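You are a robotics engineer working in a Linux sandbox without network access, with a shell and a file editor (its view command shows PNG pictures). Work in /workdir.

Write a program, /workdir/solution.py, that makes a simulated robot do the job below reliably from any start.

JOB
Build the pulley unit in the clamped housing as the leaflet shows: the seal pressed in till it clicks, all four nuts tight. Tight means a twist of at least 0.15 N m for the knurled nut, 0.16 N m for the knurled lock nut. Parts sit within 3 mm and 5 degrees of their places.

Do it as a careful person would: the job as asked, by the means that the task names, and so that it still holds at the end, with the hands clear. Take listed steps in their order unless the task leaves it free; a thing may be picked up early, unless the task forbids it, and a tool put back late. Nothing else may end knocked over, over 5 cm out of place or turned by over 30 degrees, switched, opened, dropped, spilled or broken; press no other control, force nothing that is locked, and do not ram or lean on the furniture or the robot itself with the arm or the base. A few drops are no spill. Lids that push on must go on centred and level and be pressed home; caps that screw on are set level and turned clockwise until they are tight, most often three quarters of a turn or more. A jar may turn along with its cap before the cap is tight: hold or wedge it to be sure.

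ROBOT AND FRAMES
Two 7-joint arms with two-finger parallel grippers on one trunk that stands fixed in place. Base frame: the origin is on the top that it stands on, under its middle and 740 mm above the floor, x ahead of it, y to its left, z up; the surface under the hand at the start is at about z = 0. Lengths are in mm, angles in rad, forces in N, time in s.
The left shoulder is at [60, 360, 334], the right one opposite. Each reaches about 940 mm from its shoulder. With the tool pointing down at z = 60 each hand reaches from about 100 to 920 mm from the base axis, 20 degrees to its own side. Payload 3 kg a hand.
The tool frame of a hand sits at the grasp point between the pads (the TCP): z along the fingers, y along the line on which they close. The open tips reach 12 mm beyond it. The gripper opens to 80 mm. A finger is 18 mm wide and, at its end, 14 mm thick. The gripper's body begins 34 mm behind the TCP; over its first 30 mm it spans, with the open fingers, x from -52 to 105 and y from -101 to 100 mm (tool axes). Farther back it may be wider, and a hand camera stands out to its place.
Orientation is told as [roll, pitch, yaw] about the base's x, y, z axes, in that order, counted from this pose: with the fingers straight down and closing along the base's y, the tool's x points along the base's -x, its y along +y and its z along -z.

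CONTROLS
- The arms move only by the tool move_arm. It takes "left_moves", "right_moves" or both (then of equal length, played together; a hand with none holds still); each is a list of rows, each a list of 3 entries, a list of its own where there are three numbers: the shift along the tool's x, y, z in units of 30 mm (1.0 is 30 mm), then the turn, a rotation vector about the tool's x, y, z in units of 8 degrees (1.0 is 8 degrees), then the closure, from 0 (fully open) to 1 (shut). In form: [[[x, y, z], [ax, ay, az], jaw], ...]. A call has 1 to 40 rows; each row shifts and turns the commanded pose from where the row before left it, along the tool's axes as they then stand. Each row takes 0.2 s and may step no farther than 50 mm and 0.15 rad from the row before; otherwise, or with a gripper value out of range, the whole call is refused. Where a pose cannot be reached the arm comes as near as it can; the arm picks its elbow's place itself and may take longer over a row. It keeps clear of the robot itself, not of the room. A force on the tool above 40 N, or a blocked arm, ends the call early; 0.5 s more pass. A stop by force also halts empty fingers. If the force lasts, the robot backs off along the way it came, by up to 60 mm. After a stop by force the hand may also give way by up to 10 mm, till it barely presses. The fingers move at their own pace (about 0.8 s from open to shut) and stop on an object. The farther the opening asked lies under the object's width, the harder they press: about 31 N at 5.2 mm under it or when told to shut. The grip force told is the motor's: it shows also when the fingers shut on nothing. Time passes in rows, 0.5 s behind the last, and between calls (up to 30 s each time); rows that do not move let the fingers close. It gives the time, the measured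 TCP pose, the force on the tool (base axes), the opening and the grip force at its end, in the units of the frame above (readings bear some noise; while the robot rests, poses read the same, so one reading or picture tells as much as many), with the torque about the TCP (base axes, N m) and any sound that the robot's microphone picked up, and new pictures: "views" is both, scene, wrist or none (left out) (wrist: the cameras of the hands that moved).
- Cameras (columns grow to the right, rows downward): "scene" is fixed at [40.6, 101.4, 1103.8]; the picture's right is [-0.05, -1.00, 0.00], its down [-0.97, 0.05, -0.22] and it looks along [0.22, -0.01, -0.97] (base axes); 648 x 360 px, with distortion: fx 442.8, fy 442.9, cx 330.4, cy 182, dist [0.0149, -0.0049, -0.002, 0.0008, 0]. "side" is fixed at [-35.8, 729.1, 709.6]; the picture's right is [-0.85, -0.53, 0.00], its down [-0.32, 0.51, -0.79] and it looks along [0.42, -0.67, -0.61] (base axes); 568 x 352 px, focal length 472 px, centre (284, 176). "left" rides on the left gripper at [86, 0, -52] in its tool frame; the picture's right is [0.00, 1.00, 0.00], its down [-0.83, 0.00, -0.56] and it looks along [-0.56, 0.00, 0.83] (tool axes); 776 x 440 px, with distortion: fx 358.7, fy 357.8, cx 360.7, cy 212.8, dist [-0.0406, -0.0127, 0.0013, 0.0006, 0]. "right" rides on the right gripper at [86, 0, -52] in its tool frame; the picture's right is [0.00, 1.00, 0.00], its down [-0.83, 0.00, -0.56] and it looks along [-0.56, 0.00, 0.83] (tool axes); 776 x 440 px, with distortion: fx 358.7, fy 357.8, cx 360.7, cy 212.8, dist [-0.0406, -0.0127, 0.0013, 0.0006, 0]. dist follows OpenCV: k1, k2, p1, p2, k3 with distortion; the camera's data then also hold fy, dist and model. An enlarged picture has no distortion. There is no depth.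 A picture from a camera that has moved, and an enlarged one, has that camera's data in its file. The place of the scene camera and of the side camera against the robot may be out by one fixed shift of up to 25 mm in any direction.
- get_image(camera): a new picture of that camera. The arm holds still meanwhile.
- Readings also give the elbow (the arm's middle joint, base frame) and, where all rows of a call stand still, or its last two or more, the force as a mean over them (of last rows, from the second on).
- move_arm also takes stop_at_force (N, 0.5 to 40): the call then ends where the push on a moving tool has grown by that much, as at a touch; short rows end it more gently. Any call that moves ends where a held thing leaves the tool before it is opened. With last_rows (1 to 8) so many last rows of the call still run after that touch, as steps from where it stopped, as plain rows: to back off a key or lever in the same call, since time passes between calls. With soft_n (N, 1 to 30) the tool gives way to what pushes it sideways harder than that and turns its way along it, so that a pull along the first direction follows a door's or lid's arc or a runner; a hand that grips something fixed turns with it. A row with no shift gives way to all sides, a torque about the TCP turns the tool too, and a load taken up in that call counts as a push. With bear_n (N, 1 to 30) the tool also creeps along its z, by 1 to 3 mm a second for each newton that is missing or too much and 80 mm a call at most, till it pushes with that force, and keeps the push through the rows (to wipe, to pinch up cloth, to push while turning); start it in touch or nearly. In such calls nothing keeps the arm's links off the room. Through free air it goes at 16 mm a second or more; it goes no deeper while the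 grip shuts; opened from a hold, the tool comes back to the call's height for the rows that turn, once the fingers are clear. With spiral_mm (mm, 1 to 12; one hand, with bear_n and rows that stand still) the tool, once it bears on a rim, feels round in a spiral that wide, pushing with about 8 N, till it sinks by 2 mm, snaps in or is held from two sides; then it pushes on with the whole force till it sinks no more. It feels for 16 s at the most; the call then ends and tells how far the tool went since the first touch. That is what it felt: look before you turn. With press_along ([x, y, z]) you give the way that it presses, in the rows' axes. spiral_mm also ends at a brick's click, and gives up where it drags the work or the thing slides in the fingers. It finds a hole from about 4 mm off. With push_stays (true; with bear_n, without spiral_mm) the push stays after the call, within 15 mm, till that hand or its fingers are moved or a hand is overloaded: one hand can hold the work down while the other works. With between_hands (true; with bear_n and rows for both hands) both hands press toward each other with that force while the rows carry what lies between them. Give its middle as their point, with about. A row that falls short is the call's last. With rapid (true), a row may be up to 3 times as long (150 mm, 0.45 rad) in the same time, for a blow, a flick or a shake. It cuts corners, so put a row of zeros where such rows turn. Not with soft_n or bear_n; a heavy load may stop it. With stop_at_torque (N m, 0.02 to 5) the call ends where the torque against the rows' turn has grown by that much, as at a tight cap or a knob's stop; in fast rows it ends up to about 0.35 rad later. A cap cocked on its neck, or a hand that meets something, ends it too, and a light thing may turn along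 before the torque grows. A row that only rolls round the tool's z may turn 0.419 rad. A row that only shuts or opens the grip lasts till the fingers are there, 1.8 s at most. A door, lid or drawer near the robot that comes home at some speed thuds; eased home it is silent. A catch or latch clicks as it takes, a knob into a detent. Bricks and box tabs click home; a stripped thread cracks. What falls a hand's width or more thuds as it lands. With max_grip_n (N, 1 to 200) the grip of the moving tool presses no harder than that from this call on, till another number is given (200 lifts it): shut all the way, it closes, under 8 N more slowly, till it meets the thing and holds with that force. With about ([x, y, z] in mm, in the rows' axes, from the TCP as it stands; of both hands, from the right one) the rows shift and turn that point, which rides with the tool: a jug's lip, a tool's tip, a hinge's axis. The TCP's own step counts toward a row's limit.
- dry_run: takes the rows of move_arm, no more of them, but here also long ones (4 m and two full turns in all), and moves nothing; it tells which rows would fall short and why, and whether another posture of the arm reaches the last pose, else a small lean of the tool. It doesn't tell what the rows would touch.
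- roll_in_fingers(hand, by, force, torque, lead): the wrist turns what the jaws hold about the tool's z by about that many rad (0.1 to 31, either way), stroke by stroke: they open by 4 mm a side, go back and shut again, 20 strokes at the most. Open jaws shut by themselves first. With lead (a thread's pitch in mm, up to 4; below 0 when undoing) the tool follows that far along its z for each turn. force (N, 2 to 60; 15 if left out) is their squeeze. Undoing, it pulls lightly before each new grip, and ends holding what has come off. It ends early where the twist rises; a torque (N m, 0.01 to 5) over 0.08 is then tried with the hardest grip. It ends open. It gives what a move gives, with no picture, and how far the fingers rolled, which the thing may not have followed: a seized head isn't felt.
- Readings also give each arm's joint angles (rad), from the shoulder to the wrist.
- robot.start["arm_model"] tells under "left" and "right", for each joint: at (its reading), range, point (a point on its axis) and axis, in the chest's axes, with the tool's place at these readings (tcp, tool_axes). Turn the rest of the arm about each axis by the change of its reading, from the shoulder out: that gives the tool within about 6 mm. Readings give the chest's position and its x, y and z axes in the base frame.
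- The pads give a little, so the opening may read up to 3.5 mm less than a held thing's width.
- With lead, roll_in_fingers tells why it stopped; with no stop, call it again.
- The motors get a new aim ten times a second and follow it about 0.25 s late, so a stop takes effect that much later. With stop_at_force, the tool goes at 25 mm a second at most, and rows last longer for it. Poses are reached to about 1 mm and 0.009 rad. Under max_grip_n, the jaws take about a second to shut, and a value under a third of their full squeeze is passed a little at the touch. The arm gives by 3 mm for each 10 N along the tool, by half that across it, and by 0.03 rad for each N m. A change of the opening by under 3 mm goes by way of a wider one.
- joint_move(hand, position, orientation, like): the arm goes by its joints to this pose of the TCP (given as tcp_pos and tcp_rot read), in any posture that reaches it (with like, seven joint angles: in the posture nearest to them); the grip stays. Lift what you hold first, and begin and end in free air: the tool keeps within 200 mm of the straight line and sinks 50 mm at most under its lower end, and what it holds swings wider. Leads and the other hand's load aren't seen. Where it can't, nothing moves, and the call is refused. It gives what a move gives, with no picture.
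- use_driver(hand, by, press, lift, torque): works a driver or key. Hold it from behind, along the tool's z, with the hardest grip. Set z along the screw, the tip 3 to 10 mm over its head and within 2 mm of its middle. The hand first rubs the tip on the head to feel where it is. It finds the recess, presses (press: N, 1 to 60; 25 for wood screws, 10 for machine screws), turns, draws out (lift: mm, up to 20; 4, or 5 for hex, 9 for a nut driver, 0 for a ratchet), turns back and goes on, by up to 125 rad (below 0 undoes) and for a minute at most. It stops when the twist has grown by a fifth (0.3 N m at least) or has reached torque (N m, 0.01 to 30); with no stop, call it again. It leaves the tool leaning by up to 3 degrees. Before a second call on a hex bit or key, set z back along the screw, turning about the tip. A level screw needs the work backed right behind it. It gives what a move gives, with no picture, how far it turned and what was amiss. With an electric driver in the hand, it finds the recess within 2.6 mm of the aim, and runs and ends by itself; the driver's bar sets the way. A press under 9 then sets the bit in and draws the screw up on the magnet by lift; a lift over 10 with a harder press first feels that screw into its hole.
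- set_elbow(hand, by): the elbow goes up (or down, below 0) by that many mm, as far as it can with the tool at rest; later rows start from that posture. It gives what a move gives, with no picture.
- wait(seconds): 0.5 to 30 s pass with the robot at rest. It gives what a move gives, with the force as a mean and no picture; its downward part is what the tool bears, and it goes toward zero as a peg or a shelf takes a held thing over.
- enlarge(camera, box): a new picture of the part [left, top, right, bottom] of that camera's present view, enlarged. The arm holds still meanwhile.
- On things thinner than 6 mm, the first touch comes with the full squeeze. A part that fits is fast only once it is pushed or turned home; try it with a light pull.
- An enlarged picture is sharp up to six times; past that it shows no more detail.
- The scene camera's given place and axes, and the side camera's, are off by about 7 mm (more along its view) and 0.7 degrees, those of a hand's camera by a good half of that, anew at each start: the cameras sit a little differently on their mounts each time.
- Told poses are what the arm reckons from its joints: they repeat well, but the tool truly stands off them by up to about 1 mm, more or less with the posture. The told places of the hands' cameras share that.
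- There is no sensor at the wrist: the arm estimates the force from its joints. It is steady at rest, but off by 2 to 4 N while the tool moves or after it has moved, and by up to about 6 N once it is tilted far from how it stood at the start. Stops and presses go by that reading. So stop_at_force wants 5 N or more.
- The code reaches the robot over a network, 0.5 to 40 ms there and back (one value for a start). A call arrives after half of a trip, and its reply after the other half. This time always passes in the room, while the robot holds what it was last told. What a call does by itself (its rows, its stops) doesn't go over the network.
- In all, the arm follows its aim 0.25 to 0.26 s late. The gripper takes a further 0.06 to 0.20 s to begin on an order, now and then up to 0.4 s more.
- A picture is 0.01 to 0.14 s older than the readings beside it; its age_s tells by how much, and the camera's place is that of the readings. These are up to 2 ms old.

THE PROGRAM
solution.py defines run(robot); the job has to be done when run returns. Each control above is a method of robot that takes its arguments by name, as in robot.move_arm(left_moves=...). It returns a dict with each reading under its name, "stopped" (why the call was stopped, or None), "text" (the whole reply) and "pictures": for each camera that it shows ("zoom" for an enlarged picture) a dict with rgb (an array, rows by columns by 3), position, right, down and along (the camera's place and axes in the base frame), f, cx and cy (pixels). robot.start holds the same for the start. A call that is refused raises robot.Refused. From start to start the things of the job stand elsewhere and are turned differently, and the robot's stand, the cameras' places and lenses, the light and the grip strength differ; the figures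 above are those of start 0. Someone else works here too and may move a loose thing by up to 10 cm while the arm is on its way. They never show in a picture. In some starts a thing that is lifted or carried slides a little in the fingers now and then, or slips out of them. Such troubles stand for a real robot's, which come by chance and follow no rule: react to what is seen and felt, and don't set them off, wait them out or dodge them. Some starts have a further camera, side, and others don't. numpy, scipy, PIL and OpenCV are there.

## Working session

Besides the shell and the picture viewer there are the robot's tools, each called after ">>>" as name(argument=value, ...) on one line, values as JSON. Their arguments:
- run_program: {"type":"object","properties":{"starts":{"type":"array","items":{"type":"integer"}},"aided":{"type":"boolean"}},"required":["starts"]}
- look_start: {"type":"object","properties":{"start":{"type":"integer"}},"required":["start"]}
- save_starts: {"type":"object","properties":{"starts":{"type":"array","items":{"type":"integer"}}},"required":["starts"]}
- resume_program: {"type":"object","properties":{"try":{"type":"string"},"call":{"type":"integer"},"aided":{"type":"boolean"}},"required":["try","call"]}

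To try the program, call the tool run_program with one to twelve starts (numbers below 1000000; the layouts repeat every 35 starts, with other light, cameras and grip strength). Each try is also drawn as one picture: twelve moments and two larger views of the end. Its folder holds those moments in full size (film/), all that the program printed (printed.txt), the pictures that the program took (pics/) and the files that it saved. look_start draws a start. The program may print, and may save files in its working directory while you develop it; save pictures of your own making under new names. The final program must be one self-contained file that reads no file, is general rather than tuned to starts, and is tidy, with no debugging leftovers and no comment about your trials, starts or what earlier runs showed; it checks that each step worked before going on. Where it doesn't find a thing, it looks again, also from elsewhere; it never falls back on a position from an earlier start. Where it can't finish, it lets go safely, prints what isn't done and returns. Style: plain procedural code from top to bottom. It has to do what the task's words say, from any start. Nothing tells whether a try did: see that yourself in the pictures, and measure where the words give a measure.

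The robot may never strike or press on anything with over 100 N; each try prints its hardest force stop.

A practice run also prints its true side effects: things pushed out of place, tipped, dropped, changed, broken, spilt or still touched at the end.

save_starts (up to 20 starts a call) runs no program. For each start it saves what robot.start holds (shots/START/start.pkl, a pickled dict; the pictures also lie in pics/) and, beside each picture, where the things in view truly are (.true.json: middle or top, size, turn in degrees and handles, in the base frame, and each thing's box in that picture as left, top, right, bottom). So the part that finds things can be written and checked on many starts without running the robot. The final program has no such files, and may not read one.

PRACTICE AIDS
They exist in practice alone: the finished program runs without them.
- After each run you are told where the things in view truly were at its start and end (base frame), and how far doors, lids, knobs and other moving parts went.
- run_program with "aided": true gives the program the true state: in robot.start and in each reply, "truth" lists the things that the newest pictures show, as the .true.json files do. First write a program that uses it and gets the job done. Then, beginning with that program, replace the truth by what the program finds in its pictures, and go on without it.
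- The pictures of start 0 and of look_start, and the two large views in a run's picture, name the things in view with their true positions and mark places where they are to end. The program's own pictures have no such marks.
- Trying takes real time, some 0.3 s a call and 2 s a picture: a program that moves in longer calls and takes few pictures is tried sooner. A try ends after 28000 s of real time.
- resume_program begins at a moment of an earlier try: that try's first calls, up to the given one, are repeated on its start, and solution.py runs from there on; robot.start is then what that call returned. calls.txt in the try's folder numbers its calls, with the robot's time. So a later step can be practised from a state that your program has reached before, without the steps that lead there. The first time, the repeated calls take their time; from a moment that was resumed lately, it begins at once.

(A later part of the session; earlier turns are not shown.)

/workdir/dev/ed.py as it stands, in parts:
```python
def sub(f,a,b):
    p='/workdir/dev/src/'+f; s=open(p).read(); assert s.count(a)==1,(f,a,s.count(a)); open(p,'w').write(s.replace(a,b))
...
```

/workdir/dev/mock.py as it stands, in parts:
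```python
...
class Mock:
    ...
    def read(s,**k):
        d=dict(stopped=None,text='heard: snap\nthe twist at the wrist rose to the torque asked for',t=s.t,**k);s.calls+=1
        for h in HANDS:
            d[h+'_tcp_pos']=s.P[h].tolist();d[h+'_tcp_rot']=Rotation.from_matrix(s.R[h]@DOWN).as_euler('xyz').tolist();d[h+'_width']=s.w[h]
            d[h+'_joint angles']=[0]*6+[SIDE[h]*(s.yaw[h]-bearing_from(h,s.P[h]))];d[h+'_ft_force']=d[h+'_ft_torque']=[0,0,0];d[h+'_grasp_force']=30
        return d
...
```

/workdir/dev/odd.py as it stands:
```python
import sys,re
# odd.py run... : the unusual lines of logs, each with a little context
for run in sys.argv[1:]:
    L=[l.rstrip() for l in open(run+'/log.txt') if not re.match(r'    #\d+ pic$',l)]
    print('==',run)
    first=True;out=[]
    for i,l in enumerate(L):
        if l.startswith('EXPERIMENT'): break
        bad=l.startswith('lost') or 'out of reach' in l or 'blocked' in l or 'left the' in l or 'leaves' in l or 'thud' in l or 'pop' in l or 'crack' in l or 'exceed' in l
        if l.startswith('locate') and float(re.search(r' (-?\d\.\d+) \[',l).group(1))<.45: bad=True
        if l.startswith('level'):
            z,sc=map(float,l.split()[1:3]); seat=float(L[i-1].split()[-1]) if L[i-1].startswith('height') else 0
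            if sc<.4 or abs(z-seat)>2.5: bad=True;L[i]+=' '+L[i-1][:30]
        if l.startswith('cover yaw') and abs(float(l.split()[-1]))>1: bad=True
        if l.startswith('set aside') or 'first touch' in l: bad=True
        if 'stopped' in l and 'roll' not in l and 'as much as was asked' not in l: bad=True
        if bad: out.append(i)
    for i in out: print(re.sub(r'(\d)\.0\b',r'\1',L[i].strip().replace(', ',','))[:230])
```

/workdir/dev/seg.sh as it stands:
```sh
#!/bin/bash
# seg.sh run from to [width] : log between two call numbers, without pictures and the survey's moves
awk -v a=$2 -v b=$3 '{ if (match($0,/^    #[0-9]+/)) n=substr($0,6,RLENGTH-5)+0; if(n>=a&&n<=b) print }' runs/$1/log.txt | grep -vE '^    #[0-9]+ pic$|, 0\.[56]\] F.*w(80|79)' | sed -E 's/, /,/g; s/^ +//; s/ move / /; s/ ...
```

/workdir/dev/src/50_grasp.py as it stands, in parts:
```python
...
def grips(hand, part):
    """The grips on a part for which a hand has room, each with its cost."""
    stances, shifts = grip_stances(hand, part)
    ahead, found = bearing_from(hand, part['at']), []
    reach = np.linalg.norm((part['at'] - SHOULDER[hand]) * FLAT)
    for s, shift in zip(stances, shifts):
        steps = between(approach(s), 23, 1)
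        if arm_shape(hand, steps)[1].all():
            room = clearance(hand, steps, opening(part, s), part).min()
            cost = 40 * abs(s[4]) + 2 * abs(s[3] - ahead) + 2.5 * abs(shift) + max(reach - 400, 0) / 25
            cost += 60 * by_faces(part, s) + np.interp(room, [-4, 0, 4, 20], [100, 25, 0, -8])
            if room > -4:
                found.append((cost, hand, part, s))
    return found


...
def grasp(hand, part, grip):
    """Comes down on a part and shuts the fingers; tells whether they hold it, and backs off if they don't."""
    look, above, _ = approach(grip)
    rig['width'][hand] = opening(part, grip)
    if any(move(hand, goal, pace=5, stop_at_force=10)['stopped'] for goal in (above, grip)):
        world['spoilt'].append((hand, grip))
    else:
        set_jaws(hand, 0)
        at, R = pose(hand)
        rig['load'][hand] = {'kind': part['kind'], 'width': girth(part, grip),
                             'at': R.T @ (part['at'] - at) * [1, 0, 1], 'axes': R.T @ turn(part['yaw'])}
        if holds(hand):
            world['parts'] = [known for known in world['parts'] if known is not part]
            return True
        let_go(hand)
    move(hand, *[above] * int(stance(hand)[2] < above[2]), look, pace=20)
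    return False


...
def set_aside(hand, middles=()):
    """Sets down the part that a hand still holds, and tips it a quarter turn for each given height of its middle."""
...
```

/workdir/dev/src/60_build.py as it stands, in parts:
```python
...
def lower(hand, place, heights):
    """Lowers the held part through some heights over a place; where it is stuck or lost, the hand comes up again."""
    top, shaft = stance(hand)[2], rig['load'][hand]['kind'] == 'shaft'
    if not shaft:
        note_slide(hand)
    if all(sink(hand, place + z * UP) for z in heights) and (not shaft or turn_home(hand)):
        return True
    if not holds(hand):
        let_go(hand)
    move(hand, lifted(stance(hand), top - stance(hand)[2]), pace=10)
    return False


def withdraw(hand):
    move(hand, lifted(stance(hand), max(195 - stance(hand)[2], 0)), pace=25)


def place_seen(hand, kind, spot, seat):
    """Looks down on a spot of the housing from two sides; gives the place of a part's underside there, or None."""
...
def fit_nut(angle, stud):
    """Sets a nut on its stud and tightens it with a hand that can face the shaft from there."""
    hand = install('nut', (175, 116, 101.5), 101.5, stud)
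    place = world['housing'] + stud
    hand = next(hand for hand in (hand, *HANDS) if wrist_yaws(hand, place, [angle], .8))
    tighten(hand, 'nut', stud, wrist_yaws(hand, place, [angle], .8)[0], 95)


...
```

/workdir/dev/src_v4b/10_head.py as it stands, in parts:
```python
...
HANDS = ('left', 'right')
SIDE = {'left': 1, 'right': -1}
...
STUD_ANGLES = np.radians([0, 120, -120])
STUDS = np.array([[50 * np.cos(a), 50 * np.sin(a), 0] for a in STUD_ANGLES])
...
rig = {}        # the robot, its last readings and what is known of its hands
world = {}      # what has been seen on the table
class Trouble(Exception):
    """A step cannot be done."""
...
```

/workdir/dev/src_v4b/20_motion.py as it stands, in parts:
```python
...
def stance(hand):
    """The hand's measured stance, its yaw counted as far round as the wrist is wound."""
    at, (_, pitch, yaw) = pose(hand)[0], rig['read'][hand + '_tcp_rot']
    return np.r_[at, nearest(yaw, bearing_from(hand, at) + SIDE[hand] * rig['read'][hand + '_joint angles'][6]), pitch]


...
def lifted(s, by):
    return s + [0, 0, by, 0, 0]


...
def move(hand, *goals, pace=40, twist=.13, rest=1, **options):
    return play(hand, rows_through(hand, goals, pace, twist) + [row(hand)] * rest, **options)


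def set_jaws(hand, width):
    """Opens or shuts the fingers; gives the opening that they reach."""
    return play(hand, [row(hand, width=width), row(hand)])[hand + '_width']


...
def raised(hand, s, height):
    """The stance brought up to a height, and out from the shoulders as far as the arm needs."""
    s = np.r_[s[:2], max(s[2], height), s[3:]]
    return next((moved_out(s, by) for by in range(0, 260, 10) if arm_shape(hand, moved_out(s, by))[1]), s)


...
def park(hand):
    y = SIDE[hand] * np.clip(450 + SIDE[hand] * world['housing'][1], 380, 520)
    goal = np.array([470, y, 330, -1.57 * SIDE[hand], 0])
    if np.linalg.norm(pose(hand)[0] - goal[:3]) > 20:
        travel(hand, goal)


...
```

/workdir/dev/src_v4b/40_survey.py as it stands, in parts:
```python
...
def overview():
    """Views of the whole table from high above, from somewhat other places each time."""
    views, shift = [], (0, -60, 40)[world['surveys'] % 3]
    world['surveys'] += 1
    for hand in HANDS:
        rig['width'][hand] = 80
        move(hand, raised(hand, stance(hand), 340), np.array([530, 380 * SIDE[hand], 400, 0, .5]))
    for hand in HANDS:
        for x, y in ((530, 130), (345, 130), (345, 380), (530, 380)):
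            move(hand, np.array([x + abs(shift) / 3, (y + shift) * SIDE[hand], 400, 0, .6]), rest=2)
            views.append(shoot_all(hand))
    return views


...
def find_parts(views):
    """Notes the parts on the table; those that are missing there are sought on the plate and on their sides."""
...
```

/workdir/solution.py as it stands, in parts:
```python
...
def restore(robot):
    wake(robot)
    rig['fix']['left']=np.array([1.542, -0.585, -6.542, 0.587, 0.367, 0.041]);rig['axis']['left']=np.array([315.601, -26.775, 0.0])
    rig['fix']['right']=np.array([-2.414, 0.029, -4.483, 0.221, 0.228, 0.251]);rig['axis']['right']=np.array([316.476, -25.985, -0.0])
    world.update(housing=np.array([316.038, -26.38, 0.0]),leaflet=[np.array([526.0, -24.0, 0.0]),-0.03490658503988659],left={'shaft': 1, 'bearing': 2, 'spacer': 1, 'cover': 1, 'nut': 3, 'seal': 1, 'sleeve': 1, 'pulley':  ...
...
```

```bash
cd /workdir; python dev/odd.py runs/037_start204 runs/038_start204 | cut -c1-250; grep -n "^grasp\|^locate" runs/038_start204/log.txt | cut -c1-150
```

```text
== runs/037_start204
level 94 0.43 [5,-3,94] height cover 83
set aside [379.68,-439.97,30.3,-0.1,0.45] -200.31 [46.29]
cover yaw 0.62 -2
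== runs/038_start204
#209 821 move r [239.2,88.6,25.6,4.36,0.08] F[-0.1,-0.3,-1.7] T0.02 w33.2/0.5 stopped in row 2 (right hand): the force on the tool passed its limit at 40 N (the readings are from after the stop); the commanded pose is now the meas
#211 825 move r [238.2,89.7,34.8,4.36,0.09] F[-0.6,0,0.3] T0.08 w41.2/0.1 stopped in row 2 (right hand): the force on the tool passed its limit at 40 N (the readings are from after the stop); the commanded pose is now the measured
#232 836 move r [272.1,70.2,79.8,3.91,0.13] F[0.8,0.9,1.1] T0.23 w80/0 stopped in row 6 (right hand): the force on the tool passed its limit at 40 N (the readings are from after the stop); the commanded pose is now the measured on
#237 837 move r [275.7,74.1,86.1,3.86,0.13] F[1.3,0,-0.9] T0.11 w80/0.1 stopped in row 3 (right hand): the force on the tool passed its limit at 60 N (the readings are from after the stop); the commanded pose is now the measured o
#242 838 move r [278.7,74.1,89.3,3.83,0.14] F[1.1,0.3,-0.5] T0.21 w80/0 stopped in row 2 (right hand): the force on the tool passed its limit at 40 N (the readings are from after the stop); the commanded pose is now the measured o
#247 840 move r [286.8,71.2,99.2,3.77,0.16] F[0.2,-0.4,-0.1] T0.22 w80/0 stopped in row 3 (right hand): the force on the tool passed its limit at 40 N (the readings are from after the stop); the commanded pose is now the measured 
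set aside [379.48,-320.06,14.5,0.12,0] -203.19 [36.81]
set aside [380.08,-319.99,15.1,0.12,-0] -187.21 [41.31,9.46,8.48]
set aside [379.94,300.01,15.1,-0.19,-0] -220 [48.1]
set aside [380.19,299.97,14.7,-0.19,0] -205.88 [47.7,9.46,8.59]
level 94.5 0.87 [0,-0.25,94.5] height nut 101.5
lost: not on its seat nut
set aside [380.04,299.99,15.5,-0.19,0.01] -205.88 [48.5,9.46,8.59]
54:grasp nut left [231.75, 82.75, 15.0, -0.82, 0.0] -7.6 [20.31] 4 0
57:locate nut 0.85 [236.44, 79.37, 0.02, 120.51] 0.45 [4.69, -3.38, 0.02] LYING
60:locate nut 0.91 [236.71, 82.28, -0.01, 120.93] 0.5 [0.27, 2.91, -0.01] LYING
61:grasp nut left [238.48, 86.96, 15.64, -1.93, 0.08] 51.89 [-0.51] 4 0
117:grasp nut left [233.25, 82.75, 15.0, -0.81, 0.0] -7.6 [20.09] 4 1
120:locate nut 0.85 [236.62, 79.01, 0.01, 104.99] 0.36 [3.37, -3.74, 0.01] LYING
123:locate nut 0.92 [236.68, 81.93, -0.01, 120.55] 0.41 [0.06, 2.92, -0.01] LYING
125:grasp nut right [238.47, 86.6, 16.21, 1.21, -0.15] 53.79 [-0.38] 4 1
181:grasp nut left [234.75, 84.25, 15.0, -0.91, 0.0] -7.79 [19.98] 4 2
184:locate nut 0.79 [236.44, 79.18, -0.03, 109.41] 0.55 [1.69, -5.07, -0.03] LYING
187:locate nut 0.92 [236.82, 82.14, -0.01, 120.91] 0.55 [0.38, 2.96, -0.01] LYING
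189:grasp nut right [238.59, 86.81, 15.0, 1.21, 0.0] 59.33 [-1.0] 4 2
245:grasp nut left [231.75, 81.25, 15.0, -0.72, 0.0] -7.27 [19.75] 4 3
248:locate nut 0.89 [236.79, 80.48, 0.0, 121.13] 0.68 [5.04, -0.77, 0.0] LYING
251:locate nut 0.93 [236.61, 82.27, -0.01, 120.58] 0.45 [-0.18, 1.79, -0.01] LYING
253:grasp nut right [238.4, 86.94, 15.64, 4.35, 0.08] 59.39 [-0.51] 4 3
309:grasp nut right [311.25, -304.25, 16.21, 0.22, 0.15] -2.0 [48.62] 4 4
312:locate nut 0.83 [314.82, -302.1, -0.2, 0.0] 0.92 [3.57, 2.15, -0.2] 
355:grasp nut right [427.92, -141.06, 15.64, -0.91, 0.08] 43.37 [0.18] 4 4
358:locate nut 0.9 [435.05, -137.97, -0.02, 219.77] 0.45 [4.05, 7.03, -0.02] LYING
359:grasp nut right [435.05, -137.97, 15.0, 0.63, 0.0] 59.32 [8.6] 4 4
420:grasp nut right [380.25, -322.25, 15.0, 0.12, 0.0] -8.0 [41.69] 4 4
423:locate nut 0.87 [376.69, -320.62, 0.04, 162.15] 0.41 [-3.56, 1.63, 0.04] LYING
426:locate nut 0.91 [376.66, -320.86, 0.0, 168.67] 0.5 [-0.03, -0.24, 0.0] LYING
427:grasp nut right [376.66, -320.86, 15.0, 1.69, 0.0] -4.87 [48.0] 4 4
493:grasp nut right [386.25, -319.25, 15.0, 0.12, 0.0] -8.0 [32.43] 4 4
496:locate nut 0.87 [383.22, -320.04, -0.17, 0.0] 0.96 [-3.03, -0.79, -0.17] 
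540:grasp nut left [233.25, 81.25, 15.0, -0.81, 0.0] -7.02 [18.84] 4 4
543:locate nut 0.83 [236.56, 79.19, -0.03, 105.07] 0.5 [3.31, -2.06, -0.03] LYING
546:locate nut 0.93 [236.87, 82.15, -0.01, 120.89] 0.5 [0.31, 2.96, -0.01] LYING
547:grasp nut left [236.87, 82.15, 15.0, -0.36, 0.0] 60.62 [5.33] 4 4
607:grasp nut left [378.75, 297.25, 15.0, -0.19, 0.0] -8.0 [48.0] 4 4
610:locate nut 0.97 [381.91, 299.17, -0.01, 136.12] 0.59 [3.16, 1.92, -0.01] LYING
613:locate nut 0.95 [377.18, 299.75, 0.05, 136.28] 0.64 [-4.72, 0.58, 0.05] LYING
614:grasp nut left [377.18, 299.75, 15.0, 1.36, 0.0] -4.9 [48.0] 4 4
679:grasp nut left [383.25, 297.25, 15.0, -0.19, 0.0] -8.0 [48.0] 4 4
682:locate nut 0.81 [383.67, 298.12, 0.1, -0.0] 0.9 [0.42, 0.87, 0.1] 
703:grasp nut left [290.6, -70.33, 109.5, -1.78, 0.0] 4.92 [4.02] 4 4
773:grasp nut left [381.75, 298.75, 15.0, -0.19, 0.0] -8.0 [48.0] 4 4
776:locate nut 0.79 [382.58, 298.56, 0.14, -0.0] 0.9 [0.83, -0.19, 0.14] 
```

```bash
cd /workdir; dev/seg.sh 038_start204 44 53 240 | grep -v ^part; echo; dev/seg.sh 038_start204 98 104 240| grep -v ^part; echo;  dev/seg.sh 038_start204 150 158 240| grep -v ^part; echo; grep -E "^    #(20[3-9]|21[0-9]|22[0-9]|23[0-9]|24[0-9]|25[0-3]) " runs/038_start204/log.txt | grep -v ' pic$' | sed -E 's/, /,/g; s/^ +//' | cut -c1-170
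```

```text
#45 562 r [469.1,-475.5,330.8,1.56,-0] F[0.3,-0.2,-0.2] T0.01 w79.7/0.2
grasp nut left [231.75,82.75,15,-0.82,0] -7.6 [20.31] 4 0
#46 567 l [231.7,82.3,106.7,-0.81,0] F[-1.1,-0.4,1.2] T0.01 w80/0
locate nut 0.85 [236.44,79.37,0.02,120.51] 0.45 [4.69,-3.38,0.02] LYING
locate nut 0.91 [236.71,82.28,-0.01,120.93] 0.5 [0.27,2.91,-0.01] LYING
grasp nut left [238.48,86.96,15.64,-1.93,0.08] 51.89 [-0.51] 4 0
#50 573 l [236.8,82.4,105.6,-1.92,0.07] F[0,-0.8,3.6] T-0.06 w80/0
#51 576 l [238.3,87.1,37.1,-1.93,0.07] F[0.8,-1.5,2.8] T0.01 w32.5/0
#52 577 l [238.6,87.1,37,-1.93,0.07] F[0.2,-1.5,1.5] T0.03 w32.5/0 STOP2: force
#53 579 l [236.5,82.4,104.8,-1.94,0.08] F[-1,-1.3,2.2] T-0.07 w32.5/0

locate nut 0.85 [236.62,79.01,0.01,104.99] 0.36 [3.37,-3.74,0.01] LYING
locate nut 0.92 [236.68,81.93,-0.01,120.55] 0.41 [0.06,2.92,-0.01] LYING
#101 645 l [468.2,424.8,329.2,-1.57,-0] F[-1.1,-1.6,1.9] T-0.05 w80/0.1
grasp nut right [238.47,86.6,16.21,1.21,-0.15] 53.79 [-0.38] 4 1
#102 651 r [231.3,76.6,106.9,1.21,-0.14] F[-1.6,-0.1,0.6] T0.09 w79.7/0.1
#103 654 r [238.7,86.6,38.6,1.21,-0.15] F[-0.8,0,-0.2] T0.05 w32.9/0
#104 656 r [238.4,86.4,37.4,1.21,-0.15] F[-0.7,-0.3,0.5] T-0.04 w32.9/0.1 STOP2: force

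locate nut 0.79 [236.44,79.18,-0.03,109.41] 0.55 [1.69,-5.07,-0.03] LYING
#151 721 l [259.4,44.1,149.7,-1,0.59] F[0.9,-1.8,1.5] T-0.1 w80/0.1
locate nut 0.92 [236.82,82.14,-0.01,120.91] 0.55 [0.38,2.96,-0.01] LYING
#153 726 l [470.4,422.1,331.1,-1.57,0] F[-0.3,-2.6,2.5] T-0.05 w80/0
grasp nut right [238.59,86.81,15,1.21,0] 59.33 [-1] 4 2
#154 732 r [237.6,87.4,106.9,1.21,-0.01] F[0.2,-0.5,-0.1] T0.13 w80/0
#155 735 r [239,87,37.3,1.2,-0] F[-0.6,-1.4,-0.1] T0.03 w32.5/0.1
#156 736 r [238.9,87.2,36.2,1.2,-0] F[-1,-0.8,-0.3] T0.07 w32.5/0 STOP2: force
#157 738 r [238.8,86.8,104.6,1.21,0.01] F[-0.1,-0.4,-0.4] T0.04 w32.5/0.1

#203 804 move l [259.4,45.1,149.6,-1.0,0.6] F[1.4,-3.0,2.7] T-0.09 w80.0/0.0
#205 808 move l [469.9,424.0,329.3,-1.56,-0.0] F[-0.6,-1.1,3.3] T0.0 w80.0/0.1
#206 815 move r [236.1,81.6,105.1,4.35,0.07] F[0.1,-0.4,-0.9] T0.09 w80.0/0.0
#207 818 move r [238.5,88.3,38.4,4.34,0.08] F[-0.2,0.5,0.3] T0.08 w33.2/0.1
#208 820 move r [239.1,89.0,18.8,4.36,0.08] F[-0.5,1.0,-2.7] T0.06 w32.9/0.0 stopped in row 6 (right hand): the force on the tool changed by as much as was asked; the com
#209 821 move r [239.2,88.6,25.6,4.36,0.08] F[-0.1,-0.3,-1.7] T0.02 w33.2/0.5 stopped in row 2 (right hand): the force on the tool passed its limit at 40 N (the readings 
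#210 824 move l [530.3,380.5,400.4,-0.0,0.5] F[-0.1,-1.1,3.0] T0.0 w80.0/0.1
#211 825 move r [238.2,89.7,34.8,4.36,0.09] F[-0.6,0.0,0.3] T0.08 w41.2/0.1 stopped in row 2 (right hand): the force on the tool passed its limit at 40 N (the readings ar
#212 828 move l [530.0,129.9,400.2,0.0,0.6] F[-1.6,-2.4,1.4] T0.03 w80.0/0.1
#217 830 move l [345.1,130.7,399.4,-0.0,0.6] F[0.3,-2.0,3.3] T-0.03 w80.0/0.0
#222 832 move l [345.1,379.7,401.5,0.0,0.6] F[-0.5,-2.4,3.7] T-0.01 w80.0/0.0
#227 834 move l [529.7,380.3,400.0,0.0,0.6] F[-0.2,-2.8,2.1] T0.03 w80.0/0.0
#232 836 move r [272.1,70.2,79.8,3.91,0.13] F[0.8,0.9,1.1] T0.23 w80.0/0.0 stopped in row 6 (right hand): the force on the tool passed its limit at 40 N (the readings are
#237 837 move r [275.7,74.1,86.1,3.86,0.13] F[1.3,0.0,-0.9] T0.11 w80.0/0.1 stopped in row 3 (right hand): the force on the tool passed its limit at 60 N (the readings ar
#242 838 move r [278.7,74.1,89.3,3.83,0.14] F[1.1,0.3,-0.5] T0.21 w80.0/0.0 stopped in row 2 (right hand): the force on the tool passed its limit at 40 N (the readings ar
#247 840 move r [286.8,71.2,99.2,3.77,0.16] F[0.2,-0.4,-0.1] T0.22 w80.0/0.0 stopped in row 3 (right hand): the force on the tool passed its limit at 40 N (the readings a
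#252 858 move l [470.0,423.6,330.0,-1.57,-0.0] F[-0.6,-1.6,2.4] T0.03 w80.0/0.0
#253 866 move r [320.2,-302.2,104.1,0.21,0.15] F[1.1,-0.7,-0.2] T0.11 w80.0/0.0
```

```bash
cd /workdir; python - <<'E'
exec(open('dev/ed.py').read())
sub('60_build.py','''def withdraw(hand):
    move(hand, lifted(stance(hand), max(195 - stance(hand)[2], 0)), pace=25)


''','')
sub('20_motion.py','''def set_jaws(hand, width):''','''def withdraw(hand, height=195, pace=25):
    """Takes the hand straight up to a height, going on where it is stopped on the way."""
    for _ in range(3):
        if not move(hand, lifted(stance(hand), max(height - stance(hand)[2], 0)), pace=pace)['stopped']:
            break


def set_jaws(hand, width):''')
sub('60_build.py',"    move(hand, lifted(stance(hand), top - stance(hand)[2]), pace=10)\n","    withdraw(hand, top, 10)\n")
f='50_grasp.py'
sub(f,"    move(hand, *[above] * int(stance(hand)[2] < above[2]), look, pace=20)\n","    withdraw(hand, above[2], 5)\n    move(hand, look, pace=20)\n")
sub(f,"        world['spoilt'].append((hand, grip))\n","        world['spoilt'] += [(who, grip + [0, 0, 0, np.pi * half, 0]) for who in HANDS for half in range(-2, 3)]\n")
sub(f,"60 * by_faces","30 * by_faces")
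sub('40_survey.py','''        rig['width'][hand] = 80
        move(hand, raised(hand, stance(hand), 340), np.array([530, 380 * SIDE[hand], 400, 0, .5]))
''','''        if move(hand, raised(hand, stance(hand), 340), np.array([530, 380 * SIDE[hand], 400, 0, .5]))['stopped']:
            withdraw(hand, 340, 10)
        if stance(hand)[2] < 200:
            raise Trouble(f'the {hand} hand cannot be raised')
        rig['width'][hand] = 80
''')
E
(python dev/state.py runs/036_start204/survey.pkl; cat <<'E'
def run(robot):
    restore(robot)
    world['left'].update(shaft=0,bearing=0,spacer=0,cover=0)
    try:
        find_parts(overview())
        for angle, stud in zip(STUD_ANGLES, STUDS):
            fit_nut(angle, stud)
    except Trouble as t: print('Trouble',t)
    for hand in HANDS: set_aside(hand); park(hand)
E
) | dev/mk.sh; timeout 200 python dev/mock.py 17 | tail -2
```

```text
The pulley unit is built.
17 666s 275 (12.4, 'cover', 'right', [458.0, -57.0, 49.0]) bea p0.53 r32 nut p0.53 r30 sea p0.07 r16 cpu46
```

>>> resume_program(try="runs/035_start204", call=316)

```text
start 204: the program ran to its end; ended at 1553 s after 498 calls; force stops 0; side effects: none; picture: runs/039_start204/film.png
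truly, at the start (base frame, mm): shaft middle [225.0, 249.0, 73.0], turned -148.0 degrees; ball bearing middle [264.0, 162.0, 8.0], turned -28.0 degrees; ball bearing middle [435.0, -28.0, 8.0], turned 168.0 degrees; brass spacer middle [458.0, 72.0, 8.0], turned -34.0 degrees; blue cover middle [257.0, -198.0, 12.0], turned -159.0 degrees; black sleeve middle [422.0, -196.0, 18.0], turned 60.0 degrees; belt pulley middle [518.0, 366.0, 10.0], turned -64.0 degrees; knurled nut middle [229.0, 69.0, 6.0], turned 1.0 degrees; knurled nut middle [313.0, -301.0, 6.0], turned -125.0 degrees; knurled nut middle [489.0, -309.0, 6.0], turned -27.0 degrees; shaft seal middle [485.0, -385.0, 5.0], turned -134.0 degrees; knurled lock nut middle [473.0, -127.0, 7.0], turned -171.0 degrees; leaflet middle [619.0, -28.0, 133.0], turned -92.0 degrees; shaft holder middle [420.0, 149.0, 8.0], turned -90.0 degrees
truly, at the end (base frame, mm): shaft middle [315.0, -26.0, 85.0], turned 180.0 degrees; ball bearing middle [315.0, -26.0, 75.0], turned 178.0 degrees; blue cover middle [309.0, -36.0, 95.0], turned 150.0 degrees; black sleeve middle [421.0, -197.0, 18.0], turned 61.0 degrees; belt pulley middle [518.0, 366.0, 10.0], turned -64.0 degrees; knurled nut middle [290.0, -69.0, 101.0], turned 146.0 degrees; knurled nut middle [290.0, 17.0, 101.0], turned -96.0 degrees; knurled nut middle [365.0, -26.0, 101.0], turned 42.0 degrees; shaft seal middle [485.0, -385.0, 5.0], turned -134.0 degrees; knurled lock nut middle [473.0, -127.0, 7.0], turned -171.0 degrees; shaft holder middle [420.0, 149.0, 8.0], turned -90.0 degrees
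```

```bash
cd /workdir; python dev/odd.py runs/039_start204 | cut -c1-200; cp -r dev/src dev/src_v5; python dev/final.py; cp solution.py dev/final_v5.py
```

```text
== runs/039_start204
set aside [379.73,300.05,14.4,-0.19,-0] -220 [47.4]
#55 580 move l [235,83.9,117.5,-0.32,-0] F[-0.6,-1.2,1.5] T0.04 w0/21.1 stopped in row 4 (left hand): the held thing left the tool; the commanded pose is now the measured one
set aside [379.95,-439.99,15,-0.24,0] -194.28 [48]
set aside [379.53,-439.88,14.7,-0.24,-0] -180.82 [47.7,9.46,8.59]
level 94.5 0.97 [0,-0.75,94.5] height nut 101.5
lost: not on its seat nut
set aside [379.98,-440,14.8,-0.24,-0] -186.87 [47.8,9.46,8.59]
set aside [379.85,300.03,15.2,-0.19,-0] -205.88 [48.2,9.46,8.59]
lines 1015 longest 120
unused top {'run'}
move UNDEFINED {'rest', 'pace', 'twist'}
match unused {'score'}
```

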